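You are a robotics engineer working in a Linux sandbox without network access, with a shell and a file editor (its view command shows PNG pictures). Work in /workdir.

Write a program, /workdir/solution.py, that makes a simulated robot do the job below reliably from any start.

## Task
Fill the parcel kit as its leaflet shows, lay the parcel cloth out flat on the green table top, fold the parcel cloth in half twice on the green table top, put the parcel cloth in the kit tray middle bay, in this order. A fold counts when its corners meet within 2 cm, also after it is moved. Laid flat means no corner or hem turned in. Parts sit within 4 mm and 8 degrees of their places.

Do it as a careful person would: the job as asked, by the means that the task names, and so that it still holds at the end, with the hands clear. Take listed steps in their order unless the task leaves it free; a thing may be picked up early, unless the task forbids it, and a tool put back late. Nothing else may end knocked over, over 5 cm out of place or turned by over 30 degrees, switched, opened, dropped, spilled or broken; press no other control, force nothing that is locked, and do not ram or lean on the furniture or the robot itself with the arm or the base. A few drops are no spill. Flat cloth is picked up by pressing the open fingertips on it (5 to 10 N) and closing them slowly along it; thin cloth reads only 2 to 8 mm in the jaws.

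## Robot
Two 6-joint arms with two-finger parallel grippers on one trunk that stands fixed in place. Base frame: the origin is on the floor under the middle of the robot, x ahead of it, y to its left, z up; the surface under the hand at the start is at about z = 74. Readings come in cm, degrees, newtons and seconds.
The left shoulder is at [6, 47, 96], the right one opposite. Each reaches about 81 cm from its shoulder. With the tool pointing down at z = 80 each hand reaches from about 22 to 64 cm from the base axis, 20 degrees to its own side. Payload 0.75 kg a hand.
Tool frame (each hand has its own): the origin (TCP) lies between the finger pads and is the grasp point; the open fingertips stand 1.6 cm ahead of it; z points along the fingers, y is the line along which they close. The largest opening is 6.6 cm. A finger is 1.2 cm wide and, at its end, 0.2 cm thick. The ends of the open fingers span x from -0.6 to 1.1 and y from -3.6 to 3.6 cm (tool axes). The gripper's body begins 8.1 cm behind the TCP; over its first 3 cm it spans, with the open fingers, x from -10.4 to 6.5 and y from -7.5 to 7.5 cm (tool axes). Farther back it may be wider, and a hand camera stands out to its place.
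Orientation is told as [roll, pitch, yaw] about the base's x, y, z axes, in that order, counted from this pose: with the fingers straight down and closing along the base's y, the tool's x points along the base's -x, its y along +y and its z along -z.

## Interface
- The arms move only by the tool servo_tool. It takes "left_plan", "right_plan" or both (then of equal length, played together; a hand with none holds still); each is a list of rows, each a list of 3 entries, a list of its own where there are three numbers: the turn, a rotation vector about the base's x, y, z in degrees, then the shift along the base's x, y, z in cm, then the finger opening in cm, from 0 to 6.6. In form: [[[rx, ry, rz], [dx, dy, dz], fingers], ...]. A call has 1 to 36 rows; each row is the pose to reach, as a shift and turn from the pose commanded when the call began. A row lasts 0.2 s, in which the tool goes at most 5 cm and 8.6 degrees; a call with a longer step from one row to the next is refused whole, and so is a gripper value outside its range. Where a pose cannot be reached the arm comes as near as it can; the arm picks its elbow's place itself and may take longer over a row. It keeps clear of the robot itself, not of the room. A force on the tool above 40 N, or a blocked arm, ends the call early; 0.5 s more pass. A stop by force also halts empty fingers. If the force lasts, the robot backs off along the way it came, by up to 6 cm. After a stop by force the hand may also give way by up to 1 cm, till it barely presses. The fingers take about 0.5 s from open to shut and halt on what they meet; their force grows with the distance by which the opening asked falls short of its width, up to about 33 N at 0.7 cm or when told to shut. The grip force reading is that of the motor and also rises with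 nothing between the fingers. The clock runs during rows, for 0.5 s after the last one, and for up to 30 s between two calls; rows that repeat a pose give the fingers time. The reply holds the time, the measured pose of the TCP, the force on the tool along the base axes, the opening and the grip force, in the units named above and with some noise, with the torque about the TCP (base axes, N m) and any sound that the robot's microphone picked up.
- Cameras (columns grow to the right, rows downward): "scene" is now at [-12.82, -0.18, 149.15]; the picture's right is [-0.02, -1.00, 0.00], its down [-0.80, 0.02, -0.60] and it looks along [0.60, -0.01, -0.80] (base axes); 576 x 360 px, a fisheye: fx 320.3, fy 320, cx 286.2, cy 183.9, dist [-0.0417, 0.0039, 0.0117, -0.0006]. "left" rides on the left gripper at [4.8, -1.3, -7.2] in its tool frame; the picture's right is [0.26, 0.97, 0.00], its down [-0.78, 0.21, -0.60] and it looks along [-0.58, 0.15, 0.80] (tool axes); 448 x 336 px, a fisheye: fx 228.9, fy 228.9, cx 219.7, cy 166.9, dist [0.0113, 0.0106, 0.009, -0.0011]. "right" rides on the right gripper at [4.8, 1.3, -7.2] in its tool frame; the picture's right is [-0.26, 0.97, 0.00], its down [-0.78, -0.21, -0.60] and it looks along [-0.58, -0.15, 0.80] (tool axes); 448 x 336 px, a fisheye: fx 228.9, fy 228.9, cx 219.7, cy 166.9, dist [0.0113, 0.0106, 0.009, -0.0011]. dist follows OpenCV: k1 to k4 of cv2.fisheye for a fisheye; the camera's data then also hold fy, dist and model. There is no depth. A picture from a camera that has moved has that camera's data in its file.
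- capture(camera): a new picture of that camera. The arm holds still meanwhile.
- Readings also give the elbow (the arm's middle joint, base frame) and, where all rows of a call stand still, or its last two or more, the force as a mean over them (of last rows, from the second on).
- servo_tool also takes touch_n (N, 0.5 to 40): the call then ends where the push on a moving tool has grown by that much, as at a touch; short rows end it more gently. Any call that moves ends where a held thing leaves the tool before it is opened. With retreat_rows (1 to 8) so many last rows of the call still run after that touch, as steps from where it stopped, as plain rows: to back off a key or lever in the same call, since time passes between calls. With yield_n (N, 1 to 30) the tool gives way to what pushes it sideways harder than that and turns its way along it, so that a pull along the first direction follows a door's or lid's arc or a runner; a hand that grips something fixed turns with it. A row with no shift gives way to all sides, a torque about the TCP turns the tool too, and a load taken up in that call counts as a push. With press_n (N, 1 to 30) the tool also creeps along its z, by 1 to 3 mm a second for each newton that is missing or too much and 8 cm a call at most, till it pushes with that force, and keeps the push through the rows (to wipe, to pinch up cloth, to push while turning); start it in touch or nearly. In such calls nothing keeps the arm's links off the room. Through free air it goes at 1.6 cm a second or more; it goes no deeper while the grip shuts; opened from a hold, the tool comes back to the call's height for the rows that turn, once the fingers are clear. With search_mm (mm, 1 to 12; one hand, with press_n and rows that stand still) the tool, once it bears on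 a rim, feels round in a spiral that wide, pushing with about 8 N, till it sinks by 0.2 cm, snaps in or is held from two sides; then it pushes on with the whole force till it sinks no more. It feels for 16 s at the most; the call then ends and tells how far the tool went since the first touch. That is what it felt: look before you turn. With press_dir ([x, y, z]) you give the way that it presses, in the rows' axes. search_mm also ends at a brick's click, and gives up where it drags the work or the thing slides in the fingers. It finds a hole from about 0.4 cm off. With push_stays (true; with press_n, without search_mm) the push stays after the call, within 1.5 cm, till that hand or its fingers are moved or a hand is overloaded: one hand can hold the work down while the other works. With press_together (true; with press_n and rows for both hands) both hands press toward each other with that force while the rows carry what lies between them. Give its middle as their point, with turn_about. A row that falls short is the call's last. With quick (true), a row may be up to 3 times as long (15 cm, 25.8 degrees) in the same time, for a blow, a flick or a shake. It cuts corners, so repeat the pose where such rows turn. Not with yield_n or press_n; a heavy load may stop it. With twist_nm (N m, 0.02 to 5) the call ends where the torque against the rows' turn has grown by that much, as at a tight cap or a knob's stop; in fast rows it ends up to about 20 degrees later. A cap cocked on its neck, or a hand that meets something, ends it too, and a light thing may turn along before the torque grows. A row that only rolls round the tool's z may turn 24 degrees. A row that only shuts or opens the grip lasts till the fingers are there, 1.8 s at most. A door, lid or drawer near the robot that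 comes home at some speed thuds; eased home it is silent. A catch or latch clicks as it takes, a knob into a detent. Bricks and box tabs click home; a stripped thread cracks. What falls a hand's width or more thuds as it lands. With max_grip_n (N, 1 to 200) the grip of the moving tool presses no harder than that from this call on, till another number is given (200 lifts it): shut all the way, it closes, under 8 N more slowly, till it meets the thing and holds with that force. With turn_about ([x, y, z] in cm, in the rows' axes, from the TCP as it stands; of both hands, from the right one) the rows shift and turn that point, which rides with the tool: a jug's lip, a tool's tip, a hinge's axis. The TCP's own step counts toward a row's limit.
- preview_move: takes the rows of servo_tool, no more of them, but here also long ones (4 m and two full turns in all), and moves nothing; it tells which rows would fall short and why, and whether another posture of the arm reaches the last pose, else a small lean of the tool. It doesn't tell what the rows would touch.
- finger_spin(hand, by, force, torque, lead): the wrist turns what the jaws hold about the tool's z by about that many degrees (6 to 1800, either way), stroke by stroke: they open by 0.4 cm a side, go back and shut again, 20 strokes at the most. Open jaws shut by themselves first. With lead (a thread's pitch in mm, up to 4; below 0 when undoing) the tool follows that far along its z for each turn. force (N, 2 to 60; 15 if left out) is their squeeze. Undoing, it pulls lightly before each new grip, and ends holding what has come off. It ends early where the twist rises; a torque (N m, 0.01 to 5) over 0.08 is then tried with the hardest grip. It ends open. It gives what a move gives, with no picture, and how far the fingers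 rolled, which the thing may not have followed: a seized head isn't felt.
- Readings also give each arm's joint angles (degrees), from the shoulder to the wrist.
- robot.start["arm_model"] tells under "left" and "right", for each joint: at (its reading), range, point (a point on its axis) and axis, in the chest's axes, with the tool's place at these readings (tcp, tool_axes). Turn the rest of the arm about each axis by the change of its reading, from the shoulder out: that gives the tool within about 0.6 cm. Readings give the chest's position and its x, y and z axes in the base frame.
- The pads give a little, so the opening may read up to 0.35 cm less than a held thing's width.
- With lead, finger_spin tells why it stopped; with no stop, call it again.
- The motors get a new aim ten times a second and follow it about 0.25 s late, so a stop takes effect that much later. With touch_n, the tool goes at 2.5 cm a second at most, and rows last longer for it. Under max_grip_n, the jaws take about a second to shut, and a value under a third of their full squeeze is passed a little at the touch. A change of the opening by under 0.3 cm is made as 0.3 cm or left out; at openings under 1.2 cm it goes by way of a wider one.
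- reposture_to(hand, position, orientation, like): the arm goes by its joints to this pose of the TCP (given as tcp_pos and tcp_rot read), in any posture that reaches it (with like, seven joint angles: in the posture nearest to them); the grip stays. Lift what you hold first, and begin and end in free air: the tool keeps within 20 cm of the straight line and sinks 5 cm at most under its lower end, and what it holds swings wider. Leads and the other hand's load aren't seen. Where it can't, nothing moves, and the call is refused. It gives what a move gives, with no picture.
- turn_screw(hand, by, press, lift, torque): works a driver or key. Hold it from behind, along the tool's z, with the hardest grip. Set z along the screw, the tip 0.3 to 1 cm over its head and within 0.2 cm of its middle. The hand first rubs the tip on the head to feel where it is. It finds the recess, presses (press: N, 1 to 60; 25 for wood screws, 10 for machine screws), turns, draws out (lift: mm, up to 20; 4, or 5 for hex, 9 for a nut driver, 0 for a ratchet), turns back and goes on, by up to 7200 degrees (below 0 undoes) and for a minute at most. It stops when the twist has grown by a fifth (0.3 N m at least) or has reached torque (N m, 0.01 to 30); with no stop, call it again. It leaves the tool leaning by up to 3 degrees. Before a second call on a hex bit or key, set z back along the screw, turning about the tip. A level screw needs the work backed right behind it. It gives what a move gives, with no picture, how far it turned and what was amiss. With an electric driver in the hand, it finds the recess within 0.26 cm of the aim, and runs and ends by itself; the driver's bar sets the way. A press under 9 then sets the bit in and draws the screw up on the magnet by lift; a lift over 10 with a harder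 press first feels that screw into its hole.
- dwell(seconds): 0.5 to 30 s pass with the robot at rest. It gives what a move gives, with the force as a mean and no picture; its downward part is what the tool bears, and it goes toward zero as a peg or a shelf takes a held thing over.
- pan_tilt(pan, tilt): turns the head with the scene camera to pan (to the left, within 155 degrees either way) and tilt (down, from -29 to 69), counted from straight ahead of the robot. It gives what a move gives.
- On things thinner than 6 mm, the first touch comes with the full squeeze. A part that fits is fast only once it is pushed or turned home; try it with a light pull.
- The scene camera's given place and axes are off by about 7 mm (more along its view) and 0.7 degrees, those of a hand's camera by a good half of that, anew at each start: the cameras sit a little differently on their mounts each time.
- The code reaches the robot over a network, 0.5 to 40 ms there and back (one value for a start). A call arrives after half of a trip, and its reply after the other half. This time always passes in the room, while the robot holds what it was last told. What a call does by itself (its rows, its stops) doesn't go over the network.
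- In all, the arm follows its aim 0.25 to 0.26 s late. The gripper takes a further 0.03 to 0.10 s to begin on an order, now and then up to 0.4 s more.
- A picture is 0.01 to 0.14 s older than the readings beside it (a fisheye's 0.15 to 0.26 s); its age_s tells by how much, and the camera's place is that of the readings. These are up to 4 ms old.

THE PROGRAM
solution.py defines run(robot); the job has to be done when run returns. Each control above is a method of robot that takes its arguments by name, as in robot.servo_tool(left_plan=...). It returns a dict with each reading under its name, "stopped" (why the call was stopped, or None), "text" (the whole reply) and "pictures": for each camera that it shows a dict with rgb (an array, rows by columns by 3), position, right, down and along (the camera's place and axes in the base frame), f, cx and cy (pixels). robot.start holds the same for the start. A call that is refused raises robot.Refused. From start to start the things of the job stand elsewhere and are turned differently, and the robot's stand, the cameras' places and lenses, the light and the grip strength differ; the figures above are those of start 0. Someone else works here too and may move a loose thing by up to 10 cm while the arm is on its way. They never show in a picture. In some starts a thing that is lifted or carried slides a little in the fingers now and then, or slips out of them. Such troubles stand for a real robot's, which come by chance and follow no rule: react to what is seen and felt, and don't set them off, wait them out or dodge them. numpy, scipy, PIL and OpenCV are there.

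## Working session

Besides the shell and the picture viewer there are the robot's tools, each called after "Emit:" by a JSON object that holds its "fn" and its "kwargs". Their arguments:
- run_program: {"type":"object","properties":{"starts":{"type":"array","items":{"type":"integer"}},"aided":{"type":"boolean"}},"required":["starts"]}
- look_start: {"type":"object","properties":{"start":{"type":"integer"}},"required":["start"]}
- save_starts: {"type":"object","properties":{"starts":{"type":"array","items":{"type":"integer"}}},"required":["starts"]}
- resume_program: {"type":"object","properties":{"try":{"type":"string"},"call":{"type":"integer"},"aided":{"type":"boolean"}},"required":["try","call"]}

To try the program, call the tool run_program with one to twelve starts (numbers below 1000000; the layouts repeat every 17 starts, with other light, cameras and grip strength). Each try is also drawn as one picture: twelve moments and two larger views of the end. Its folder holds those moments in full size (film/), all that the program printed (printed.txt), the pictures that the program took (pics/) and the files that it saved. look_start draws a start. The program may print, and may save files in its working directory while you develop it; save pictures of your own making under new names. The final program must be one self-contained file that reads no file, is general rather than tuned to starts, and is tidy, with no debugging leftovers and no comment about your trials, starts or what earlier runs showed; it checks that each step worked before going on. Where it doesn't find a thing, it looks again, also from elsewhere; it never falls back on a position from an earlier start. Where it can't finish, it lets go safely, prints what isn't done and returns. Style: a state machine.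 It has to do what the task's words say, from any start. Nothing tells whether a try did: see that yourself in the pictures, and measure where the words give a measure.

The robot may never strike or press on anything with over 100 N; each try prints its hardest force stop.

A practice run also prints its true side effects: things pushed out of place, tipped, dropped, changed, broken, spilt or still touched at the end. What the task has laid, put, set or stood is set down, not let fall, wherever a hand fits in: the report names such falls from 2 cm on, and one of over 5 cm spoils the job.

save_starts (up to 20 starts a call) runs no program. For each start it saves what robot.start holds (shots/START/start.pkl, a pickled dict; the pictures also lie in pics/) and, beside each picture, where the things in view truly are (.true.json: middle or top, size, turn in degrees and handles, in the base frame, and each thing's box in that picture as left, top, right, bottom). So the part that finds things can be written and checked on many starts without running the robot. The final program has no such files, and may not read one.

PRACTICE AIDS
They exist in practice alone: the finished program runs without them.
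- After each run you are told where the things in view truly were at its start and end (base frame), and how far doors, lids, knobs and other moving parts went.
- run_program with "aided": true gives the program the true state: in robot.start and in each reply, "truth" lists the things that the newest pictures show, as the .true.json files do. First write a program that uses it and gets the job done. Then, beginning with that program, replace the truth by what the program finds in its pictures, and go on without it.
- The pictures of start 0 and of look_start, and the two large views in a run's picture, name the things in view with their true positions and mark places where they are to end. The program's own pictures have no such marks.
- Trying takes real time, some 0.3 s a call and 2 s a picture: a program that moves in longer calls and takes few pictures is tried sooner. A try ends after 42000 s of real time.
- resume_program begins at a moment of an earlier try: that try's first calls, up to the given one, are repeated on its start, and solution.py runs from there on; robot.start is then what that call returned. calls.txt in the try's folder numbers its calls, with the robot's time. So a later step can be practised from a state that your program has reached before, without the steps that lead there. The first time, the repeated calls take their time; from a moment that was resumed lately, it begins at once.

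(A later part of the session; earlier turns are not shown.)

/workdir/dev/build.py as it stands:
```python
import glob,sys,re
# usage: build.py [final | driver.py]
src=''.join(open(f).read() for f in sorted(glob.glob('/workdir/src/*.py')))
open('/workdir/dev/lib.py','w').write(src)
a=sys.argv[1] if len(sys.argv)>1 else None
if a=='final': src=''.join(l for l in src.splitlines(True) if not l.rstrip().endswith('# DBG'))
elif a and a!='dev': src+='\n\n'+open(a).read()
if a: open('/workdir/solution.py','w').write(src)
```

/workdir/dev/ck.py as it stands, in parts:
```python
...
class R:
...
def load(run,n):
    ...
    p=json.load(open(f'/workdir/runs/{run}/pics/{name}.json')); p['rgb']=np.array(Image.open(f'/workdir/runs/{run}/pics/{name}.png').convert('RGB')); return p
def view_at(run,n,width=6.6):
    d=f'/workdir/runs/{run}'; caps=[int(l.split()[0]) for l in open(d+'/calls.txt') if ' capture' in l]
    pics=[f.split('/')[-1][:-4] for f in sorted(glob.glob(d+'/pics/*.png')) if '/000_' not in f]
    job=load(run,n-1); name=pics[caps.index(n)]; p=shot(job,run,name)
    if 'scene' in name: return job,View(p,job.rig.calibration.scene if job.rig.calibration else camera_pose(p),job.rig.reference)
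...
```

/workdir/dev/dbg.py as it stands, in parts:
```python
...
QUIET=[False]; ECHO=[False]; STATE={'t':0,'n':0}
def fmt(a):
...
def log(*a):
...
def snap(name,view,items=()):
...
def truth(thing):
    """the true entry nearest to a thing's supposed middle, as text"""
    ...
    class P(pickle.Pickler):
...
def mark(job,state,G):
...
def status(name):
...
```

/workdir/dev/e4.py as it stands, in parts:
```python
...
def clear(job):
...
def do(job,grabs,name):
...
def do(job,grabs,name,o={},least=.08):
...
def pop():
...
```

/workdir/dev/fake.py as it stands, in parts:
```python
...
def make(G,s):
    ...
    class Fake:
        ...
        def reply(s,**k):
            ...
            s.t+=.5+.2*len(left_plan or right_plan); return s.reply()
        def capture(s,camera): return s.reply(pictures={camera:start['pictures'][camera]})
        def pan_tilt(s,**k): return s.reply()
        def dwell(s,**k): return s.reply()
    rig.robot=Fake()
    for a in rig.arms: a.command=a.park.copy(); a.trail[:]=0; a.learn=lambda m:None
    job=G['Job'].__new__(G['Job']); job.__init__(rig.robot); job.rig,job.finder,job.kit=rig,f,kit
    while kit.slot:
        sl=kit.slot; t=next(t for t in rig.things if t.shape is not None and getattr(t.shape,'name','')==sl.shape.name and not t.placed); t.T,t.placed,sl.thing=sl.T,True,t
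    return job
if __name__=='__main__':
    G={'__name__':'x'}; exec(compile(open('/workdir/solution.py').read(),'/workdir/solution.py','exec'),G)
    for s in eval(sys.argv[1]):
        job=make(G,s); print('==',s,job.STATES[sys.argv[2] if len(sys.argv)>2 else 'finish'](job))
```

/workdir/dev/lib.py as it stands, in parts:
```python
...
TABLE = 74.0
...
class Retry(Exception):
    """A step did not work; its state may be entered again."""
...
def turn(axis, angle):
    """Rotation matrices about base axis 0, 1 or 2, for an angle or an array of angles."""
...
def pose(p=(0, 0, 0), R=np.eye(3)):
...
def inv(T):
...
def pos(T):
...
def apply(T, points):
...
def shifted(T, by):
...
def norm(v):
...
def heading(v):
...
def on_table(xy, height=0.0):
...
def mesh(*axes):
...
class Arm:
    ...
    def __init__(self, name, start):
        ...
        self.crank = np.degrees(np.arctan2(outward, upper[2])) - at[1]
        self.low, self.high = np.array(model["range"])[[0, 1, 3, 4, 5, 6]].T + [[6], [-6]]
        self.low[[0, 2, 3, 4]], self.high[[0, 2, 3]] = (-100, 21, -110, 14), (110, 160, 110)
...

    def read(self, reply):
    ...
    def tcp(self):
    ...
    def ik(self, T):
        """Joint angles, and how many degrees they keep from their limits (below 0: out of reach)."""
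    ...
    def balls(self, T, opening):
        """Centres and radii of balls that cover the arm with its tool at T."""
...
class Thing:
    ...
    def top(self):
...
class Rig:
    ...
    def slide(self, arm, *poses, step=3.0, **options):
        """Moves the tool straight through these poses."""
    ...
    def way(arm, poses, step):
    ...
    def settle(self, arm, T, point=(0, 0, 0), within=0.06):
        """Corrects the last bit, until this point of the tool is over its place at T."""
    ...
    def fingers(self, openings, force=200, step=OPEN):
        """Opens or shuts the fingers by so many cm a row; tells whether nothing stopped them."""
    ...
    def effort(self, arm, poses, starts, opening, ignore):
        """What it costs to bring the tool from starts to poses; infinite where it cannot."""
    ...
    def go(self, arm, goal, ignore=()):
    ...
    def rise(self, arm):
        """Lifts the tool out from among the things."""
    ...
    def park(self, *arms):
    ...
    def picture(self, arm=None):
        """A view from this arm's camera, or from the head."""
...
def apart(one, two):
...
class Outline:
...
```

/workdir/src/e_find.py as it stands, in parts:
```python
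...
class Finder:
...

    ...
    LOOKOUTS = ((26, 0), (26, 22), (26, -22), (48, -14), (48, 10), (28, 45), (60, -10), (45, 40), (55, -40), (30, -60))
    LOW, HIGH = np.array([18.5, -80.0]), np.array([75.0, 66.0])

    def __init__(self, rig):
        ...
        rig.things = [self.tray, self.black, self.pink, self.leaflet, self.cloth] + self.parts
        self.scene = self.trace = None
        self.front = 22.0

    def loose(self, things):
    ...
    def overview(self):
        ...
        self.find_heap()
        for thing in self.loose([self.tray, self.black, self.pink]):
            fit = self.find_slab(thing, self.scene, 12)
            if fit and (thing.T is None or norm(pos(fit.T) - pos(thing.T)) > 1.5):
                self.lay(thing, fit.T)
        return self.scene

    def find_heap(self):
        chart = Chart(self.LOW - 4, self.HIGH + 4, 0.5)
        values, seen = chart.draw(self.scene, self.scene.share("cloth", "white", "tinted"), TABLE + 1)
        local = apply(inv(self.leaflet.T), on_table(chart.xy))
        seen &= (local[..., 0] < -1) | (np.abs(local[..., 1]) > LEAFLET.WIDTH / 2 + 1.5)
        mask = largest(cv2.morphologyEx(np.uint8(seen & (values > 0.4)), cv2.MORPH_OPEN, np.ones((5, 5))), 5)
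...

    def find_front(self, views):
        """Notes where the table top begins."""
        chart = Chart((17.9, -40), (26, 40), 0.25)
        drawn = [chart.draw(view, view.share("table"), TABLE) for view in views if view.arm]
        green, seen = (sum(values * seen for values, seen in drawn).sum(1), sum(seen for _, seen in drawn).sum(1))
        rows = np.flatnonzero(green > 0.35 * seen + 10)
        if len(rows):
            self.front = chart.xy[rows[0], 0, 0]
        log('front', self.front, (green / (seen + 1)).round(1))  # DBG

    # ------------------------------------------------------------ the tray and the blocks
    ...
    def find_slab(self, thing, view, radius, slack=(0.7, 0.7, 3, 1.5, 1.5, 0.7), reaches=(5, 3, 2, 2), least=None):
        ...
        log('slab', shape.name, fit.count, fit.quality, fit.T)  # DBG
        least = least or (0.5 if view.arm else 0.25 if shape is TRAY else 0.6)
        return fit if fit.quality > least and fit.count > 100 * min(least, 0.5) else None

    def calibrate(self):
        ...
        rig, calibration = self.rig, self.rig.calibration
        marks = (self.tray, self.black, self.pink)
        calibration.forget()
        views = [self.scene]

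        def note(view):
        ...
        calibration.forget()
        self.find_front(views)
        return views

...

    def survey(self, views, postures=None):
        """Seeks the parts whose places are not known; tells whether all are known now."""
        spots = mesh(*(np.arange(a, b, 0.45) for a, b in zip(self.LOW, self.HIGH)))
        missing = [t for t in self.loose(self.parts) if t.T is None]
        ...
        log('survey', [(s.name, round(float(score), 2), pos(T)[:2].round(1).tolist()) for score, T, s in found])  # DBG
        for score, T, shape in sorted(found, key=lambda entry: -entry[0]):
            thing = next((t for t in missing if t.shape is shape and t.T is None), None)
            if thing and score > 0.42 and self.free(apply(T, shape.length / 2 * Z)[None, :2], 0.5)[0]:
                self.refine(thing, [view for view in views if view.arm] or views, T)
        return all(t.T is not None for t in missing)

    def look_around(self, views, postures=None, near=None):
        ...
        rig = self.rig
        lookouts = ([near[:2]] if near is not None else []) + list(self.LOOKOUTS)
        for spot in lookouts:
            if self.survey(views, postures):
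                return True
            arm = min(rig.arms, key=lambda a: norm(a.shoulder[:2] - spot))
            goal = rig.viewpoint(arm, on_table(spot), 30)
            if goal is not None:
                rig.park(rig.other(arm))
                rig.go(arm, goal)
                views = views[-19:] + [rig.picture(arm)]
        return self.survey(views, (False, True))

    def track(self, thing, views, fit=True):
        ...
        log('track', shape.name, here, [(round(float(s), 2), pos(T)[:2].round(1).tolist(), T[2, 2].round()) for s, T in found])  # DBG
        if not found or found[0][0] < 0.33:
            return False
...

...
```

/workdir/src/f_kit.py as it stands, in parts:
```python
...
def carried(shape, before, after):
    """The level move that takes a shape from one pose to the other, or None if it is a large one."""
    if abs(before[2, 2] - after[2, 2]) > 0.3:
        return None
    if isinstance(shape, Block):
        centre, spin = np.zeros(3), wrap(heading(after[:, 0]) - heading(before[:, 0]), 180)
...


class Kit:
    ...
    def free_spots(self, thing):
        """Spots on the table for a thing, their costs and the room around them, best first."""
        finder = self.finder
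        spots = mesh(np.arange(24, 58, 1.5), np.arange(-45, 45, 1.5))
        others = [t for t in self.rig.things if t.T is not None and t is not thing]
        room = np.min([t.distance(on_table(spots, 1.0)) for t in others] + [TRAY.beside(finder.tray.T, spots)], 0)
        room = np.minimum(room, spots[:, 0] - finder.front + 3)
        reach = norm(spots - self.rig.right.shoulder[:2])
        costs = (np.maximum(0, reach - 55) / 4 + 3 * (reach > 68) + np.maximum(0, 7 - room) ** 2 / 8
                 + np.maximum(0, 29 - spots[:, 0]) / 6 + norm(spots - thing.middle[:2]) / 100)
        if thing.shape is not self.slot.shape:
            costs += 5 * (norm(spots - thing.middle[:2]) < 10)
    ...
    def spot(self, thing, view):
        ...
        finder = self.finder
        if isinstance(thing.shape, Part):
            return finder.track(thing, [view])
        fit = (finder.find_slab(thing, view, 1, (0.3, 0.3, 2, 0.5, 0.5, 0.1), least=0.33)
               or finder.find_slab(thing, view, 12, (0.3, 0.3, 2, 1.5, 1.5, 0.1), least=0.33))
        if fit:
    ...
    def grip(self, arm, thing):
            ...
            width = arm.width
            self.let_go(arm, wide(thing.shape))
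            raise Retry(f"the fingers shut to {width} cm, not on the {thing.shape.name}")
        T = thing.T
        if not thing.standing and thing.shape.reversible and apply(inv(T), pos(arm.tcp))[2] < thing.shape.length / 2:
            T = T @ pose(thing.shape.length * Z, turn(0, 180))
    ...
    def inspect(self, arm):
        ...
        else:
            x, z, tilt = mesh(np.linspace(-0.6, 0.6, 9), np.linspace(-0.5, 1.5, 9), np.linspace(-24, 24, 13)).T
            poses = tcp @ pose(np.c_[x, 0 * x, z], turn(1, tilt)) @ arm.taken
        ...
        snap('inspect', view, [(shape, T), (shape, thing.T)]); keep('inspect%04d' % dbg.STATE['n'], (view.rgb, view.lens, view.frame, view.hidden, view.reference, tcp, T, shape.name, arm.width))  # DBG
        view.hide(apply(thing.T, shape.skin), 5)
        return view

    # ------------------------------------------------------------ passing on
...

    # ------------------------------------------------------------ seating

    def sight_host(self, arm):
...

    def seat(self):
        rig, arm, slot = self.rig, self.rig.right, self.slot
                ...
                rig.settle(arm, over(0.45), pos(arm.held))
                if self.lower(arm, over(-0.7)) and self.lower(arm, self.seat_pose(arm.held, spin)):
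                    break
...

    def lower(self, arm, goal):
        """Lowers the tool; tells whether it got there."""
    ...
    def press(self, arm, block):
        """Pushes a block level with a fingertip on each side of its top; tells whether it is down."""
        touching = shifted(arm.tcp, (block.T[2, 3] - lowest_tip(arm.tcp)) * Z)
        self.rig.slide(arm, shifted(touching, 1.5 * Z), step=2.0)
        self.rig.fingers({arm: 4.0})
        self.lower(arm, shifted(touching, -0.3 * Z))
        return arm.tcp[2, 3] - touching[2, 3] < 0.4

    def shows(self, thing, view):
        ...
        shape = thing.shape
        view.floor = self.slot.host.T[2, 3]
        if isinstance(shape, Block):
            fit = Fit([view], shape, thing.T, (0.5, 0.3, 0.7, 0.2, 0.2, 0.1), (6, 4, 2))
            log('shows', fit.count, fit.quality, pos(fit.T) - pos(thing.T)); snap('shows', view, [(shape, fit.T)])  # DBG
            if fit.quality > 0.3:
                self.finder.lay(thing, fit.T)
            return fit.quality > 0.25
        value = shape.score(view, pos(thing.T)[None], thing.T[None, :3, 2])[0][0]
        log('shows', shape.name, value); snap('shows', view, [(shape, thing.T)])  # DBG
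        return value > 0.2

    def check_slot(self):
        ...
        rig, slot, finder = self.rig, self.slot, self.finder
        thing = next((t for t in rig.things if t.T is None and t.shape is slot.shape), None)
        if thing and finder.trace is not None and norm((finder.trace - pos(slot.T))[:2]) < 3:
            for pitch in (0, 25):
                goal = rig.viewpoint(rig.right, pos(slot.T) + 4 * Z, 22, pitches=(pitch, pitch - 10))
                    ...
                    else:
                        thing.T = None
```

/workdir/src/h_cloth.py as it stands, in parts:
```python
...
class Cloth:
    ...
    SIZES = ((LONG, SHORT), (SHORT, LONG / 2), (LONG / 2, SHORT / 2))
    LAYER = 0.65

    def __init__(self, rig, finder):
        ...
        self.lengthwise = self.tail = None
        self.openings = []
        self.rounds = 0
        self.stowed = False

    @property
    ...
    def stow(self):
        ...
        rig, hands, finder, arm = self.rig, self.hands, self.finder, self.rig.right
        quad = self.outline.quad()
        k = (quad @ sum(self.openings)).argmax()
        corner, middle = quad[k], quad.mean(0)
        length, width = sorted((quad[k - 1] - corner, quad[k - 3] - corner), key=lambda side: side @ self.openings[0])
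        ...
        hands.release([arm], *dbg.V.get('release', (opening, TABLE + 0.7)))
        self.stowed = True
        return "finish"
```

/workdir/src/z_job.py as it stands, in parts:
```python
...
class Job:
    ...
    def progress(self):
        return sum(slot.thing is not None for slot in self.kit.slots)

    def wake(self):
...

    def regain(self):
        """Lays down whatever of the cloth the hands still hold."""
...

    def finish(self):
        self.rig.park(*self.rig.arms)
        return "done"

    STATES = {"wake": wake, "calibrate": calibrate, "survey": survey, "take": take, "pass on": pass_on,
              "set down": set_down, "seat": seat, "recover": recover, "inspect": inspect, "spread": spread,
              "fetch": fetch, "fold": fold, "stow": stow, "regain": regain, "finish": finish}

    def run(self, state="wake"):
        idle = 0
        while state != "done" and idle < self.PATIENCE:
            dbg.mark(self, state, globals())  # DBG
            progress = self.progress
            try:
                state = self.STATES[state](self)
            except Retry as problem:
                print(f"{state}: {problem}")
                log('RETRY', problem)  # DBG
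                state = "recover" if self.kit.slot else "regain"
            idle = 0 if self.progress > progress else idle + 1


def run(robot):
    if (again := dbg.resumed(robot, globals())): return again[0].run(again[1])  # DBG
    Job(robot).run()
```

View /workdir/pics/a.png

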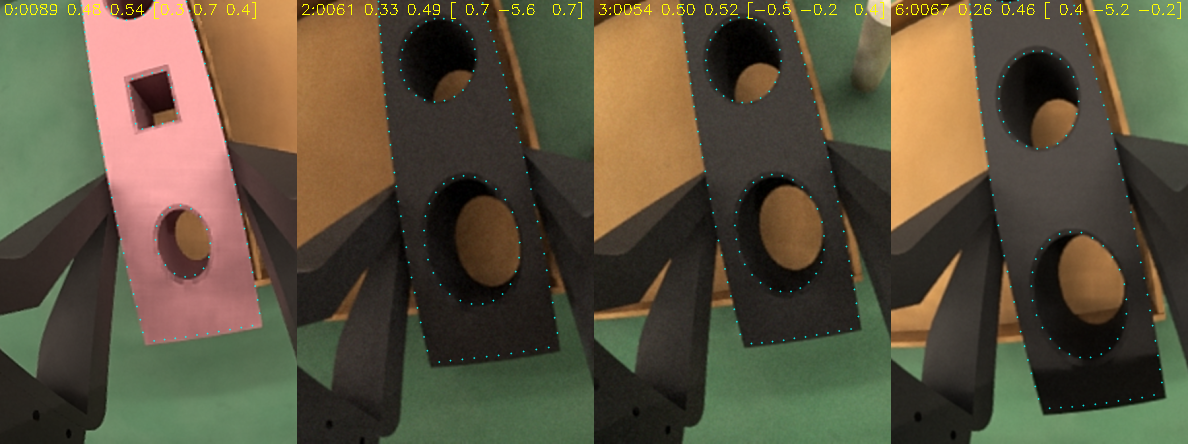

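```bash
cd /workdir && python3 - <<'E'
p='src/e_find.py'; s=open(p).read()
def rep(a,b):
    global s
    assert s.count(a)==1,(s.count(a),a); s=s.replace(a,b)
rep('''    LOW, HIGH = np.array([18.5, -80.0]), np.array([75.0, 66.0])
''','')
rep('''        self.scene = self.trace = None
        self.front = 22.0
''','''        self.scene = self.trace = self.hint = None
        self.front = 22.0
        self.low, self.high = np.array([18.5, -80.0]), np.array([75.0, 66.0])
''')
s=s.replace('self.LOW','self.low').replace('self.HIGH','self.high')
rep('''                self.lay(thing, fit.T)
        return self.scene
''','''                self.lay(thing, fit.T)
            if self.tray.T is None:
                raise Retry("the kit tray is not in sight")
        return self.scene
''')
rep('''    def find_front(self, views):
        """Notes where the table top begins."""
        chart = Chart((17.9, -40), (26, 40), 0.25)
        drawn = [chart.draw(view, view.share("table"), TABLE) for view in views if view.arm]
        green, seen = (sum(values * seen for values, seen in drawn).sum(1), sum(seen for _, seen in drawn).sum(1))
        rows = np.flatnonzero(green > 0.35 * seen + 10)
        if len(rows):
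            self.front = chart.xy[rows[0], 0, 0]
        log('front', self.front, (green / (seen + 1)).round(1))  # DBG
''','''    def find_top(self, views):
        """Notes how far the green top reaches."""
        chart = Chart((17.9, -85), (80, 75), 0.33)
        drawn = [chart.draw(view, view.share("table"), TABLE) for view in views]
        green, seen = sum(values * seen for values, seen in drawn), sum(seen for _, seen in drawn)
        rows, columns = (np.flatnonzero(green.sum(axis) > 0.25 * seen.sum(axis) + 10) for axis in (1, 0))
        if len(rows) and len(columns):
            first, last = chart.place([(rows[0], columns[0]), (rows[-1], columns[-1])])
            self.front = first[0]
            self.low, self.high = np.maximum(self.low, first - 1.5), np.minimum(self.high, last + 1.5)
        log('front', self.front, self.low, self.high)  # DBG
''')
rep('self.find_front(views)','self.find_top(views)')
rep('''        least = least or (0.5 if view.arm else 0.25 if shape is TRAY else 0.6)
        return fit if fit.quality > least and fit.count > 100 * min(least, 0.5) else None
''','''        least = least or (0.5 if view.arm else 0.25 if shape is TRAY or T is None else 0.6)
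        return fit if fit.quality > least and fit.count > 100 * min(least, 0.5) else None

    def find_block(self, block, view, radius=12):
        """Finds a block again, lying level or resting askew on something; tells whether it did."""
        shape, T = block.shape, block.T
        fits = [self.find_slab(block, view, 1, (0.3, 0.3, 2, 0.5, 0.5, 0.1), least=0.3)]
        if not fits[0] or fits[0].quality < 0.5:
            fits.append(self.find_slab(block, view, radius, (0.3, 0.3, 2, 1.5, 1.5, 0.1), least=0.3))
        fit = max(filter(None, fits), key=lambda f: f.quality, default=None)
        if not fit or fit.quality < 0.5:
            turns = np.arange(-30, 31, 5) + heading(T[:, 0])
            starts = [start @ pose(R=turn(1, tilt)) for z in shape.top + np.array([0.3, 1.6, 3.0])
                      for start in shape.search([view], pos(T) - radius, pos(T) + radius, z, turns, 1) for tilt in (-7, 0, 7)]
            askew = max((Fit([view], shape, start, (3, 3, 3, 1.5, 1.5, 0.8), (8, 5, 3, 2)) for start in starts),
                        key=lambda f: f.count)
            log('askew', askew.count, askew.quality, askew.T)  # DBG
            if askew.count > 35 and askew.quality > (fit.quality + 0.15 if fit else 0.38):
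                fit = askew
        if fit:
            self.lay(block, fit.T)
            if fit.T[2, 2] < np.cos(np.radians(2.5)) or fit.T[2, 3] > block.T[2, 3] + 0.7:
                block.T = fit.T
        return bool(fit)
''')
rep('''    def survey(self, views, postures=None):
        """Seeks the parts whose places are not known; tells whether all are known now."""
''','''    def survey(self, views, postures, least):
        """Seeks the parts whose places are not known; tells whether all are known now."""
''')
rep('''        for score, T, shape in sorted(found, key=lambda entry: -entry[0]):
            thing = next((t for t in missing if t.shape is shape and t.T is None), None)
            if thing and score > 0.42 and self.free(apply(T, shape.length / 2 * Z)[None, :2], 0.5)[0]:
                self.refine(thing, [view for view in views if view.arm] or views, T)
''','''        self.hint = None
        for score, T, shape in sorted(found, key=lambda entry: -entry[0]):
            thing = next((t for t in missing if t.shape is shape and t.T is None), None)
            middle = apply(T, shape.length / 2 * Z)[:2]
            if thing and self.free(middle[None], 0.5 if score > 0.42 else 2.0)[0]:
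                if score > least:
                    self.refine(thing, [view for view in views if view.arm] or views, T)
                elif score > 0.25 and self.hint is None:
                    self.hint = middle
''')
rep('''        lookouts = ([near[:2]] if near is not None else []) + list(self.LOOKOUTS)
        for spot in lookouts:
            if self.survey(views, postures):
                return True
            arm''','''        lookouts = ([near[:2]] if near is not None else []) + list(self.LOOKOUTS)
        for k in range(len(lookouts) + 2):
            if self.survey(views, postures, 0.42 if k < 3 else 0.32):
                return True
            spot = self.hint if self.hint is not None and k in (0, 2) or not lookouts else lookouts.pop(0)
            if spot is None:
                break
            arm''')
rep("return self.survey(views, (False, True))","return self.survey(views, (False, True), 0.36)")
rep("if not found or found[0][0] < 0.33:","if not found or found[0][0] < 0.25:")
rep('''        marks = (self.tray, self.black, self.pink)
''','''        marks = (self.tray, self.black, self.pink)
        if any(thing.T is None for thing in marks):
            raise Retry("a foam block is not in sight")
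''')
open(p,'w').write(s)

p='src/f_kit.py'; s=open(p).read()
rep('''    if abs(before[2, 2] - after[2, 2]) > 0.3:
        return None
''','''    if abs(before[2, 2] - after[2, 2]) > 0.3 or abs(before[2, 3] - after[2, 3]) > 0.6:
        return None
''')
rep('''        finder = self.finder
        if isinstance(thing.shape, Part):
            return finder.track(thing, [view])
        fit = (finder.find_slab(thing, view, 1, (0.3, 0.3, 2, 0.5, 0.5, 0.1), least=0.33)
               or finder.find_slab(thing, view, 12, (0.3, 0.3, 2, 1.5, 1.5, 0.1), least=0.33))
        if fit:
            finder.lay(thing, fit.T)
        return bool(fit)
''','''        if isinstance(thing.shape, Part):
            return self.finder.track(thing, [view])
        return self.finder.find_block(thing, view)
''')
rep('''            self.let_go(arm, wide(thing.shape))
            raise Retry(f"the fingers shut''','''            self.let_go(arm, wide(thing.shape))
            if isinstance(thing.shape, Part):
                self.finder.lose(thing)
            raise Retry(f"the fingers shut''')
rep("mesh(np.linspace(-0.6, 0.6, 9), np.linspace(-0.5, 1.5, 9)","mesh(np.linspace(-1.2, 1.2, 13), np.linspace(-0.5, 1.5, 9)")
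rep('''        view.hide(apply(thing.T, shape.skin), 5)
        return view
''','''        view.hide(apply(thing.T, shape.skin), 5)
        return view
''')
a=s.index('    def seat(self):'); b=s.index('    def lower(self, arm, goal):')
s=s[:a]+'''    def over(self, arm, spin, height):
        """The tool pose with the load's lowest point so high above the rim."""
        T = self.seat_pose(arm.held, spin)
        return shifted(T, (self.slot.host.T[2, 3] + height - apply(T @ arm.held, self.slot.shape.skin)[:, 2].min()) * Z)

    def vantage(self, arm, view, T):
        """A tool pose near T at which the load and the fingers, as this view has them, hide little of the tray's rim."""
        tray, view = self.finder.tray, copy.copy(view)
        points, along, _ = TRAY.edges(tray.T, view.eye)
        crosswise = np.abs(along @ tray.T[:3, 1]) > 0.7
        shifts = mesh((0, -4, 4), (0, -4, 4, -7, 7), (0, 3, 6))
        poses = shifted(T, shifts)
        costs = norm(shifts) / 25 + self.rig.effort(arm, poses, poses, arm.width, [])
        for k, own in enumerate(poses):
            view.frame = own @ arm.mount
            seen = view.sees(points) & (norm(points - pos(self.slot.T)) < 22)
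            costs[k] += 8 / (1 + seen[crosswise].sum()) + 15 / (1 + seen[~crosswise].sum())
        log('vantage', shifts[costs.argmin()], costs.min(), costs[0])  # DBG
        return poses[costs.argmin()]

    def sink_in(self, arm, spin):
        """Lowers a part straight into its hole; tells whether it went in."""
        self.rig.slide(arm, self.over(arm, spin, 0.45), step=1.5)
        self.rig.settle(arm, self.over(arm, spin, 0.45), pos(arm.held))
        return self.lower(arm, self.over(arm, spin, -0.7)) and self.lower(arm, self.seat_pose(arm.held, spin))

    def tip_in(self, arm, spin):
        """Lowers one end of a block into its bay and against the end wall, then the other; tells whether it is in."""
        rig, home = self.rig, self.slot.T @ pose(R=turn(2, spin))

        def tipped(end, past, height, tilt):
            edge = pose((end * arm.load.shape.half[0], 0, -4))
            return home @ edge @ pose((end * past, 0, height - TRAY.FLOOR), turn(1, end * tilt)) @ inv(arm.held @ edge)

        end = max((1, -1), key=lambda e: arm.ik(tipped(e, -0.7, -1.2, 6))[1])
        rig.slide(arm, tipped(end, -0.7, 2.0, 6), tipped(end, -0.7, 0.6, 6), step=1.5)
        rig.settle(arm, tipped(end, -0.7, 0.6, 6), pos(arm.held), 0.12)
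        if not self.lower(arm, tipped(end, -0.7, -1.2, 6)):
            return False
        rig.slide(arm, tipped(end, 0.45, -1.2, 6), tipped(end, 0.45, -1.2, 0), step=0.45, free=False)
        if not self.lower(arm, shifted(self.seat_pose(arm.held, spin), 0.15 * end * home[:3, 0])):
            return False
        self.inspect(arm)
        return abs(arm.load.T[2, 0]) < 0.05 and arm.load.T[2, 3] < home[2, 3] + 1.2

    def seat(self):
        rig, arm, slot = self.rig, self.rig.right, self.slot
        thing, block = arm.load, isinstance(slot.shape, Block)
        view = self.inspect(arm) if block else None
        (cost,), (spin,) = self.seating([arm.held])
        if not np.isfinite(cost):
            raise Retry(f"the {slot.shape.name} sits badly in the hand")
        for attempt in range(4):
            above = self.over(arm, spin, 3.0)
            if block:
                above = self.vantage(arm, view, above)
            if attempt:
                rig.slide(arm, shifted(arm.tcp, (above - arm.tcp)[2, 3] * Z), above, step=1.5)
            else:
                rig.go(arm, above)
            if self.sight_host(arm) and (self.tip_in if block else self.sink_in)(arm, spin):
                break
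        else:
            raise Retry(f"the {slot.shape.name} does not go in")
        thing.T = slot.T @ pose(R=turn(2, spin))
        rig.fingers({arm: slot.shape.width + 1.0})
        arm.load = None
        if block:
            self.press(arm, thing)
        rig.slide(arm, shifted(arm.tcp, 6 * Z), step=2.0)
        if not self.shows(thing, rig.picture(arm)):
            if not block:
                self.finder.lose(thing)
            raise Retry(f"the {slot.shape.name} is not seen in its place")
        thing.placed, slot.thing = True, thing
        log('seated', slot.shape.name, dbg.truth(thing))  # DBG

'''+s[b:]
rep('''        """Pushes a block level with a fingertip on each side of its top; tells whether it is down."""''','''        """Pushes a block down with a fingertip on each side of its top."""''')
rep("shifted(touching, 1.5 * Z), step=2.0)","shifted(touching, 3 * Z), step=2.0)")
rep('''        self.lower(arm, shifted(touching, -0.3 * Z))
        return arm.tcp[2, 3] - touching[2, 3] < 0.4
''','''        self.lower(arm, shifted(touching, -0.3 * Z))
''')
rep('''        view.floor = self.slot.host.T[2, 3]
        if isinstance(shape, Block):
            fit = Fit([view], shape, thing.T, (0.5, 0.3, 0.7, 0.2, 0.2, 0.1), (6, 4, 2))
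            log('shows', fit.count, fit.quality, pos(fit.T) - pos(thing.T)); snap('shows', view, [(shape, fit.T)])  # DBG
            if fit.quality > 0.3:
                self.finder.lay(thing, fit.T)
            return fit.quality > 0.25
        value = shape.score(view, pos(thing.T)[None], thing.T[None, :3, 2])[0][0]
        log('shows', shape.name, value); snap('shows', view, [(shape, thing.T)])  # DBG
        return value > 0.2
''','''        view.floor = self.slot.host.T[2, 3]
        if isinstance(shape, Block):
            found = self.finder.find_block(thing, view, 3)
            log('shows', found, thing.T, self.slot.T); snap('shows', view, [(shape, thing.T)])  # DBG
            return found and thing.T[2, 2] > 0.9995 and norm((pos(thing.T) - pos(self.slot.T)) * (1, 1, 3)) < 1.5
        value = shape.score(view, pos(thing.T)[None], thing.T[None, :3, 2])[0][0]
        log('shows', shape.name, value, Fit([view], shape, thing.T, (1, 1, 3, 0.15, 0.15, 0.1), (5, 3, 2)).quality); snap('shows', view, [(shape, thing.T)])  # DBG
        return value > 0.2
''')
rep('''        thing = next((t for t in rig.things if t.T is None and t.shape is slot.shape), None)
        if thing and finder.trace is not None and norm((finder.trace - pos(slot.T))[:2]) < 3:
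''','''        thing = next((t for t in finder.loose(rig.things) if t.shape is slot.shape
                      and (t.T is None or isinstance(t.shape, Block))), None)
        last = None if thing is None else finder.trace if thing.T is None else pos(thing.T)
        if last is not None and norm((last - pos(slot.T))[:2]) < 3:
''')
rep('''                    else:
                        thing.T = None
''','''                    elif isinstance(thing.shape, Part):
                        thing.T = None
''')
open(p,'w').write(s)
E
sed -i 's/f.LOW/f.low/g; s/f.HIGH/f.high/g' dev/t11.py; python3 dev/build.py; cat > /tmp/a.py <<'E'
import sys; sys.path.insert(0,'/workdir/dev')
from ck import *
for s in eval(sys.argv[1]):
    run=f'009_start{s}'; n=int([l for l in open(f'/workdir/runs/{run}/log.txt') if 'STATE survey' in l][0].split()[0][1:]); job=load(run,n); f=job.finder
    f.low,f.high=np.array([18.5,-80.]),np.array([75.,66.]); f.leaflet.T=LEAFLET.search([f.scene])[1]; f0=f.front; f.find_top(job.views)
    out=[]; lib.log=lambda *a: out.append(a); t0=time.process_time(); ok=f.survey(job.views,None,.42)
    L=out[0][1]; tr=[t for t in json.load(open(f'/workdir/shots/{s}/pics/000_scene.true.json'))['things']]+[t for c in ('left','right') for t in json.load(open(f'/workdir/shots/{s}/pics/000_{c}.true.json'))['things']]
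    r=''
    for sh in (REEL,BOTTLE,CANDLE,WAX,SEAL):
        near=lambda p:any(t['name']==sh.name and norm(np.array(t['centre'][:2])-p)<(7 if sh is WAX else 2) for t in tr)
        r+=' | %s %s f %s'%(sh.name[:4],[x[1] for x in L if x[0]==sh.name and near(x[2])][:2],max([x[1] for x in L if x[0]==sh.name and not near(x[2])],default=0))
    print(s,ok,'front %.1f %.1f'%(f0,f.front),f.low.round(),f.high.round(),r,f.hint,'%.0fs'%(time.process_time()-t0))
E
python3 /tmp/a.py "(0,1,2,3,15)" > /tmp/o1 & python3 /tmp/a.py "(5,6,8,13)" >/tmp/o2; wait; cat /tmp/o1 /tmp/o2
```

```text
Traceback (most recent call last):
  File "/tmp/a.py", line 5, in <module>
    f.low,f.high=np.array([18.5,-80.]),np.array([75.,66.]); f.leaflet.T=LEAFLET.search([f.scene])[1]; f0=f.front; f.find_top(job.views)
                                                                                                                  ~~~~~~~~~~^^^^^^^^^^^
  File "/workdir/dev/lib.py", line 1288, in find_top
    rows, columns = (np.flatnonzero(green.sum(axis) > 0.25 * seen.sum(axis) + 10) for axis in (1, 0))
    ^^^^^^^^^^^^^
  File "/workdir/dev/lib.py", line 1288, in <genexpr>
    rows, columns = (np.flatnonzero(green.sum(axis) > 0.25 * seen.sum(axis) + 10) for axis in (1, 0))
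                                    ^^^^^^^^^
AttributeError: 'int' object has no attribute 'sum'
Traceback (most recent call last):
  File "/tmp/a.py", line 5, in <module>
    f.low,f.high=np.array([18.5,-80.]),np.array([75.,66.]); f.leaflet.T=LEAFLET.search([f.scene])[1]; f0=f.front; f.find_top(job.views)
                                                                                                                  ~~~~~~~~~~^^^^^^^^^^^
  File "/workdir/dev/lib.py", line 1288, in find_top
    rows, columns = (np.flatnonzero(green.sum(axis) > 0.25 * seen.sum(axis) + 10) for axis in (1, 0))
    ^^^^^^^^^^^^^
  File "/workdir/dev/lib.py", line 1288, in <genexpr>
    rows, columns = (np.flatnonzero(green.sum(axis) > 0.25 * seen.sum(axis) + 10) for axis in (1, 0))
                                    ^^^^^^^^^
AttributeError: 'int' object has no attribute 'sum'
```

```bash
cd /workdir && python3 - <<'E'
s=open('dev/ck.py').read()
s=s.replace("def view_at(run,n,width=6.6):","def view_at(run,n,width=6.6,job=None):").replace("job=load(run,n-1); name","job=job or load(run,n-1); name")
open('dev/ck.py','w').write(s)
s=open('/tmp/a.py').read()
s=s.replace("f=job.finder\n","f=job.finder\n    job.views=[view_at(run,int(l.split()[0]),job=job)[1] for l in open(f'/workdir/runs/{run}/calls.txt') if ' capture' in l and int(l.split()[0])<=n]\n    for t in f.parts: t.T=None\n")
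open('/tmp/a.py','w').write(s)
E
python3 /tmp/a.py "(0,1,2,3,15)" > /tmp/o1 & python3 /tmp/a.py "(5,6,8,13)" >/tmp/o2; wait; cat /tmp/o1 /tmp/o2
```

```text
0 True front 17.9 17.9 [ 18. -67.] [75. 66.]  | thre [0.92, 0.91] f 0.38 | gum  [0.62, 0.61] f 0.22 | cand [0.76, 0.69] f 0.23 | wax  [0.87, 0.71] f 0 | parc [0.73] f 0.24 None 5s
1 True front 21.9 21.9 [ 20. -77.] [75. 57.]  | thre [0.92, 0.9] f 0.25 | gum  [0.57, 0.55] f 0.2 | cand [0.7, 0.69] f 0.29 | wax  [0.8, 0.79] f 0 | parc [0.77] f 0.21 None 4s
2 True front 17.9 17.9 [ 18. -71.] [75. 62.]  | thre [0.93, 0.74] f 0.2 | gum  [0.69, 0.65] f 0.2 | cand [0.85, 0.75] f 0.31 | wax  [0.83, 0.82] f 0 | parc [0.69] f 0.22 None 5s
3 True front 17.9 17.9 [ 18. -80.] [75. 51.]  | thre [0.94, 0.87] f 0.26 | gum  [0.69, 0.6] f 0.22 | cand [0.82, 0.58] f 0.26 | wax  [0.83, 0.77] f 0 | parc [0.54] f 0.28 None 5s
15 False front 17.9 17.9 [ 18. -80.] [75. 51.]  | thre [0.93, 0.91] f 0.38 | gum  [0.68, 0.64] f 0 | cand [0.69, 0.38] f 0.31 | wax  [0.73, 0.59] f 0 | parc [0.58] f 0.31 [ 38.75 -19.25] 4s
5 True front 17.9 17.9 [ 18. -80.] [75. 51.]  | thre [0.9, 0.87] f 0.34 | gum  [0.73, 0.65] f 0.15 | cand [0.82, 0.73] f 0.26 | wax  [0.89, 0.73] f 0 | parc [0.72] f 0.27 None 5s
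6 True front 20.9 20.9 [ 19. -77.] [75. 57.]  | thre [0.94, 0.94] f 0.22 | gum  [0.67, 0.59] f 0.19 | cand [0.77, 0.71] f 0.29 | wax  [0.84, 0.67] f 0 | parc [0.6] f 0.26 None 5s
8 True front 20.9 20.5 [ 19. -78.] [75. 56.]  | thre [0.91, 0.7] f 0.27 | gum  [0.69, 0.55] f 0.2 | cand [0.83, 0.48] f 0.29 | wax  [0.85, 0.83] f 0 | parc [0.74] f 0.21 None 5s
13 True front 17.9 17.9 [ 18. -80.] [75. 52.]  | thre [0.92, 0.82] f 0.27 | gum  [0.73, 0.67] f 0.34 | cand [0.7, 0.54] f 0.28 | wax  [0.85, 0.78] f 0 | parc [0.7] f 0.31 None 5s
```

```bash
cd /workdir
python3 - <<'E'
p='src/z_job.py'; s=open(p).read()
def rep(a,b):
    global s
    assert s.count(a)==1,(s.count(a),a); s=s.replace(a,b)
rep('''        return sum(slot.thing is not None for slot in self.kit.slots)
''','''        return sum(slot.thing is not None for slot in self.kit.slots) + self.cloth.stage
''')
rep('''    def regain(self):''','''    def check(self):
        return self.cloth.check()

    def regain(self):''')
rep('''    def finish(self):
        self.rig.park(*self.rig.arms)
        return "done"
''','''    def give_up(self):
        """Puts down what the hands hold, and tells what is left to do."""
        left = [f"the {slot.shape.name} is not in its place" for slot in self.kit.slots if not slot.thing]
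        print("Not done:", "; ".join(left + list(Cloth.DUTIES[self.cloth.stage:])))
        for arm in self.rig.arms[::-1]:
            if arm.load:
                self.kit.abandon(arm)
        if not self.kit.slot:
            self.cloth.put_down()
        return "finish"

    def finish(self):
        for arm in self.rig.arms:
            self.rig.rise(arm)
        self.rig.park(*self.rig.arms)
        return "done"
''')
a=s.index('    STATES = {'); b=s.index('def run(robot):')
s=s[:a]+'''    STATES = {"wake": wake, "calibrate": calibrate, "survey": survey, "take": take, "pass on": pass_on,
              "set down": set_down, "seat": seat, "recover": recover, "inspect": inspect, "spread": spread,
              "fetch": fetch, "fold": fold, "stow": stow, "check": check, "regain": regain,
              "give up": give_up, "finish": finish}

    def run(self, state="wake"):
        best, idle = self.progress, 0
        while state != "done":
            dbg.mark(self, state, globals())  # DBG
            try:
                state = self.STATES[state](self)
            except Retry as problem:
                print(f"{state}: {problem}")
                log('RETRY', problem)  # DBG
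                state = {"give up": "finish", "finish": "done"}.get(state, "recover" if self.kit.slot else "regain")
            best, idle = max(best, self.progress), 0 if self.progress > best else idle + 1
            if idle == self.PATIENCE and state not in ("finish", "done"):
                state = "give up"


'''+s[b:]
open(p,'w').write(s)

p='src/f_kit.py'; s=open(p).read()
rep('''    # ------------------------------------------------------------ seating
''','''    def abandon(self, arm):
        """Gets rid of the load: on a free spot, or else straight down on whatever is below."""
        try:
            self.set_down(arm)
        except Retry:
            if arm.load:
                drop = apply(arm.tcp @ arm.held, arm.load.shape.skin)[:, 2].min() - TABLE
                self.rig.follow({arm: self.rig.way(arm, [shifted(arm.tcp, -drop * Z)], 1.0)}, free=False, touch_n=6)
                self.let_go(arm, wide(arm.load.shape))

    # ------------------------------------------------------------ seating
''')
open(p,'w').write(s)

p='src/h_cloth.py'; s=open(p).read()
rep('''    LAYER = 0.65
''','''    DUTIES = ("the cloth is not laid flat", "its first fold is not made", "its second fold is not made",
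              "it is not in the middle bay")
    LAYER = 0.65
''')
rep('''        self.rounds = 0
        self.stowed = False
''','''        self.rounds = self.stage = 0
''')
rep('''            self.openings = []
        return''','''            self.openings = []
        self.stage = 0 if fault else folds + 1
        return''')
rep('''        quad = self.outline.quad()
        k = (quad''','''        quad = self.outline.quad()
        finder.follow_tray(rig.picture())
        k = (quad''')
rep('''        self.stowed = True
        return "finish"
''','''        return "check"

    def check(self):
        """Looks whether the packet lies in the middle bay, inside its walls."""
        rig, tray = self.rig, self.finder.tray
        floor = apply(tray.T, mesh(np.linspace(-7, 7, 15), np.linspace(-5, 5, 11), [TRAY.FLOOR + 1]))
        walls = apply(tray.T, TRAY.lines[np.abs(TRAY.lines[:, 1]) < 10, :3])
        goal = rig.viewpoint(rig.right, pos(tray.T), 28, pitches=(-30, -15, -45, 0), points=walls)
        if goal is not None:
            rig.go(rig.right, goal)
        view = rig.picture(rig.right)
        filled, covered = ((sample(view.share("cloth", "white", "tinted"), view.pixel(points)) > 0.5)[view.sees(points)]
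                           for points in (floor, walls))
        log('check', filled.sum(), len(filled), covered.sum(), len(covered)); dbg.view(self, view, 'check'); dbg.status('stowed')  # DBG
        if filled.sum() < 0.4 * len(filled) + 1:
            raise Retry("the packet is not in the middle bay")
        self.stage = len(self.DUTIES)
        return "finish"
''')
open(p,'w').write(s)

p='src/e_find.py'; s=open(p).read()
rep('''        for thing in self.loose([self.tray, self.black, self.pink]):
            fit = self.find_slab(thing, self.scene, 12)
            if fit and (thing.T is None or norm(pos(fit.T) - pos(thing.T)) > 1.5):
                self.lay(thing, fit.T)
            if self.tray.T is None:
                raise Retry("the kit tray is not in sight")
        return self.scene
''','''        for thing in self.loose([self.tray, self.black, self.pink]):
            self.follow(thing, self.scene)
            if self.tray.T is None:
                raise Retry("the kit tray is not in sight")
        return self.scene

    def follow(self, slab, scene):
        fit = self.find_slab(slab, scene, 12)
        if fit and (slab.T is None or norm((pos(fit.T) - pos(slab.T))[:2]) > 1.5):
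            self.lay(slab, fit.T)
''')
open(p,'w').write(s)
p='src/h_cloth.py'; s=open(p).read()
rep("finder.follow_tray(rig.picture())","finder.follow(finder.tray, rig.picture())")
open(p,'w').write(s)

p='dev/fake.py'; s=open(p).read()
rep("        def capture(s,camera): return s.reply(pictures={camera:start['pictures'][camera]})\n",'''        def capture(s,camera):
            p=dict(start['pictures'][camera])
            if getattr(s,'poly',None) is not None:
                import cv2
                h,w=p['rgb'].shape[:2]; a=getattr(rig,camera,None); F=a.tcp@a.mount if a else G['camera_pose'](p)
                uv=np.stack(np.meshgrid(np.arange(w),np.arange(h)),-1).reshape(-1,1,2).astype(np.float64)
                d=cv2.fisheye.undistortPoints(uv,np.array([[p['f'],0,p['cx']],[0,p['fy'],p['cy']],[0,0,1]]),np.array(p['dist'],float))[:,0]
                d=np.c_[d,np.ones(len(d))]@F[:3,:3].T; P=F[:3,3]+d*((74.15-F[2,3])/np.minimum(d[:,2],-1e-3))[:,None]
                m=np.zeros((2000,2000),np.uint8); cv2.fillPoly(m,[np.int32((np.array(s.poly)[:,:2]+(0,100))*10)],1)
                c=np.clip(np.int32((P[:,:2]+(0,100))*10),0,1999); ins=m[c[:,1],c[:,0]].reshape(h,w,1)
                p['rgb']=np.uint8(np.where(ins,(215,205,180),(85,125,95)))
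                if a:
                    v=G['View'](p,F); [v.hide(G['apply'](a.tcp,x)) for x in G['finger_points'](a.width,(1.6,-5,-7))]; p['rgb'][v.hidden>0]=(40,40,36)
            return s.reply(pictures={camera:p})
''')
rep("job.rig,job.finder,job.kit=rig,f,kit","job.rig,job.finder,job.kit=rig,f,kit; job.cloth=G['Cloth'](rig,f); f.front=f.tray.T[0,3]-17; f.overview=lambda: None; f.follow=lambda *a: None; rig.robot.truth=truth\n    for a in rig.arms+[None]: rig.picture(a)")
open(p,'w').write(s)
E
cat > dev/t22.py <<'E'
# the cloth states on the kinematic stand-in with a drawn cloth
import sys,time; sys.path.insert(0,'/workdir/dev')
import fake,dbg,lib; from lib import *
G=vars(lib); dbg.ECHO[0]=False; dbg.QUIET[0]=True; L=[]
lib.log=lambda *a: L.append(a)
def show(*keys): 
    r=' ; '.join(' '.join(dbg.fmt(x) for x in a) for a in L if a[0] in keys); L.clear(); return r
def rect(m,a,b): return np.array([m+s*a/2+t*b/2 for s,t in ((1,1),(1,-1),(-1,-1),(-1,1))])
def step(job,st):
    t0,r0=time.process_time(),job.rig.robot.t
    try: n=job.STATES[st](job)
    except Retry as e: n='RETRY '+str(e)
    return '%s>%s %.0fcpu %.0fs'%(st,n,time.process_time()-t0,job.rig.robot.t-r0)
for s in eval(sys.argv[1]):
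    job=fake.make(G,s); R=job.rig.robot; c=job.cloth; print('==',s,'front',job.finder.front,'board %.1f'%c.board,flush=True)
    if 'heap' in sys.argv:
        t=next(t for t in R.truth if t['name']=='parcel cloth'); P=np.array(t['corners']+t['own_corners'])[:,:2]; R.poly=cv2.convexHull(np.float32(P))[:,0]
        print(step(job,'inspect'),step(job,'spread'),show('pair','lay')[:330])
    if 'fold' in sys.argv:
        near=np.clip(c.board-SHORT-4.4,job.finder.front+1.3,max(22,job.finder.front+1.3)); Rz=turn(2,float(s%5-2)*2)
        R.poly=rect(on_table((near+SHORT/2,5)),Rz@X*SHORT,Rz@Y*LONG); c.expect(R.poly.mean(0),X*SHORT,Y*LONG)
        for k in (1,2):
            ex=[]; orig=c.expect; c.expect=lambda *a:(ex.append(a),orig(*a))
            print(step(job,'inspect'),step(job,'fold'),[(int(a[2]),a[3].round().tolist(),a[4].tolist(),round(float(a[6]),1)) for a in L if a[0]=='fold way'],'tilts',[round(float(np.degrees(np.arccos(-T[2,2])))) for a in L if a[0]=='fold plan' for p in a[1] for T in p]); L.clear()
            if not ex: break
            R.poly=rect(*ex[0]); c.expect=orig
        else: print(step(job,'inspect'),step(job,'stow'),show('stow')[:250],step(job,'check'))
E
python3 dev/build.py; python3 dev/t22.py "(0,)" heap fold 2>&1 | tail -20 | cut -c1-420
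```

```text
== 0 front 17.0 board 52.2
the cloth is not flat yet: it measures 25.6 by 20.7 cm
inspect>spread 2cpu 8s spread>RETRY the hands cannot carry the cloth that way 2cpu 46s pair 1.74 1.55 1.00 ((left [35.16 14.63] -16.58 0.21) (right [42.08 -6.25] 59.65 0.48)) ; lay 52.83 1.00 24.00 48.50 23.00 0.80
the cloth is not flat yet: a corner is turned in
inspect>spread 2cpu 8s fold>inspect 2cpu 27s [(94, [24.0, 3.0], [1.0, 0.0], inf), (-85, [24.0, 3.0], [1.0, 0.0], inf), (4, [33.0, 11.0], [-0.0, -1.0], 4.2)] tilts [8, 16, 12, 24]
inspect>fold 1cpu 9s fold>inspect 2cpu 29s [(-89, [34.0, 8.0], [-0.0, -1.0], 5.0)] tilts [0, 16, 24, 12]
inspect>stow 1cpu 8s stow>check 1cpu 52s stow [25.88 -1.81 74.  ] [23.47 -6.42 74.  ] ((1 1.59) (-1 2.05)) (P(26.36 -1.82 75.67|x 179.8|z -0.139 0.000 -0.990) P(26.13 -35.81 77.00|x 179.8|z 0.000 0.000 -1.000)) check>RETRY the packet is not in the middle bay 0cpu 5s
```

```bash
cd /workdir && sed -i "s/f.front=f.tray.T\[0,3\]-17;/f.front=max(17.9,f.tray.T[0,3]-17);/" dev/fake.py && python3 - <<'E'
s=open('/workdir/dev/t22.py').read()
s=s.replace("    if 'heap' in sys.argv:\n","    c.hands.stretch=lambda p:[37,25,45][s%3]\n    if 'heap' in sys.argv:\n")
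open('/workdir/dev/t22.py','w').write(s)
E
cat > /tmp/a.py <<'E'
import sys,time; sys.path.insert(0,'/workdir/dev')
import fake,dbg,lib; from lib import *
G=vars(lib); dbg.ECHO[0]=False; dbg.QUIET[0]=True
job=fake.make(G,0); c=job.cloth; h=c.hands; job.finder.cloth.T=None
middle=on_table((34,5)); crease=middle+np.outer((1,-1),12.25*X); half=20.7
for ends,sw,place,away in list(c.fold_ways(crease,half))[:2]:
    top=Y; stops,spins=c.fold_stops(ends,sw,place,away,half,dict.fromkeys(ends,2.75))
    grabs={a:Grab(p,90,5.5,stops[a],spins) for a,p in ends.items()}
    print('sw',sw,{a.name:p for a,p in ends.items()})
    for a,g in grabs.items():
        print(a.name,g.stops[[0,1,2,3,4,8,11]].round().tolist())
        for yaw,poses,costs in h.pinches(a,g):
            print('  yaw',yaw,round(costs.min(),1),[round(float(h.stances(a,p,yaw+s)[1].min()),1) for p,s in zip(g.stops,g.spins)])
    print(h.plan(grabs)[0])
E
python3 /tmp/a.py
```

```text
sw 90.0 {'left': array([46.25,  5.  , 74.  ]), 'right': array([21.75,  5.  , 74.  ])}
left [[46.0, 5.0, 83.0], [46.0, 5.0, 95.0], [49.0, 10.0, 95.0], [48.0, 14.0, 95.0], [46.0, 15.0, 95.0], [34.0, 15.0, 84.0], [26.0, 15.0, 75.0]]
  yaw 0 0.6 [0.4, 0.4, 0.5, 0.4, 0.6, 0.6, 0.6, 0.6, 0.6, 0.6, 0.6, 0.7]
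  yaw 180 0.8 [0.6, 0.6, 0.5, 0.3, 0.2, 0.2, 0.1, 0.1, 0.1, 0.1, 0.1, 0.3]
right [[22.0, 5.0, 83.0], [22.0, 5.0, 95.0], [27.0, -2.0, 95.0], [36.0, -7.0, 95.0], [46.0, -9.0, 95.0], [34.0, -9.0, 84.0], [26.0, -9.0, 75.0]]
  yaw 180 0.8 [0.4, 0.4, 0.5, 1.3, 0.6, 0.6, 0.6, 0.6, 0.6, 0.6, 0.6, 0.8]
inf
sw -90.0 {'left': array([21.75,  5.  , 74.  ]), 'right': array([46.25,  5.  , 74.  ])}
left [[22.0, 5.0, 83.0], [22.0, 5.0, 95.0], [27.0, 10.0, 95.0], [36.0, 14.0, 95.0], [46.0, 15.0, 95.0], [34.0, 15.0, 84.0], [26.0, 15.0, 75.0]]
  yaw 0 1.1 [0.3, 0.3, 0.2, 0.0, 0.2, 0.2, 0.1, 0.1, 0.1, 0.1, 0.1, 0.3]
  yaw 180 0.7 [0.4, 0.4, 0.6, 0.9, 0.6, 0.6, 0.6, 0.6, 0.6, 0.6, 0.6, 0.7]
right [[46.0, 5.0, 83.0], [46.0, 5.0, 95.0], [49.0, -2.0, 95.0], [48.0, -7.0, 95.0], [46.0, -9.0, 95.0], [34.0, -9.0, 84.0], [26.0, -9.0, 75.0]]
inf
```

```bash
cd /workdir && cat >> /tmp/a.py <<'E'
    for courses in itertools.product(*(list(h.courses(a,g)) for a,g in grabs.items())):
        prev=None; out=[]
        for ch in zip(*courses):
            cost,p=h.together(dict(zip(grabs,ch)),prev,1.5 if prev else 5.5); out.append(round(float(cost),1))
            if not p:
                out.append([round(float(apart(*[a.balls(c_[0][c_[1].argmin()],1.5) for a,c_ in zip(grabs,ch)])),1),[a.ik(prev[a])[0].round() for a in grabs] if prev else '',[a.ik(c_[0][c_[1].argmin()])[0].round() for a,c_ in zip(grabs,ch)]]); break
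            prev=p
        print(out)
E
python3 /tmp/a.py | grep "^\["
```

```text
[1.4, 1.0, 0.8, 1.0, 3.2, inf, [10.6, [array([ 39.,  29.,  68.,  -5.,  73., 100.]), array([  64.,   14.,   98.,  -36.,   49., -155.])], [array([ 38.,  33.,  60.,  -0.,  87., 128.]), array([ 43.,  44.,  39.,   0.,  97., 133.])]]]
[1.6, 1.2, 1.0, 1.1, 3.1, inf, [6.2, [array([ 42.,  32.,  61., -10.,  80., -77.]), array([  64.,   14.,   98.,  -36.,   49., -155.])], [array([ 38.,  33.,  59.,  -0.,  88., -52.]), array([ 43.,  44.,  39.,   0.,  97., 133.])]]]
```

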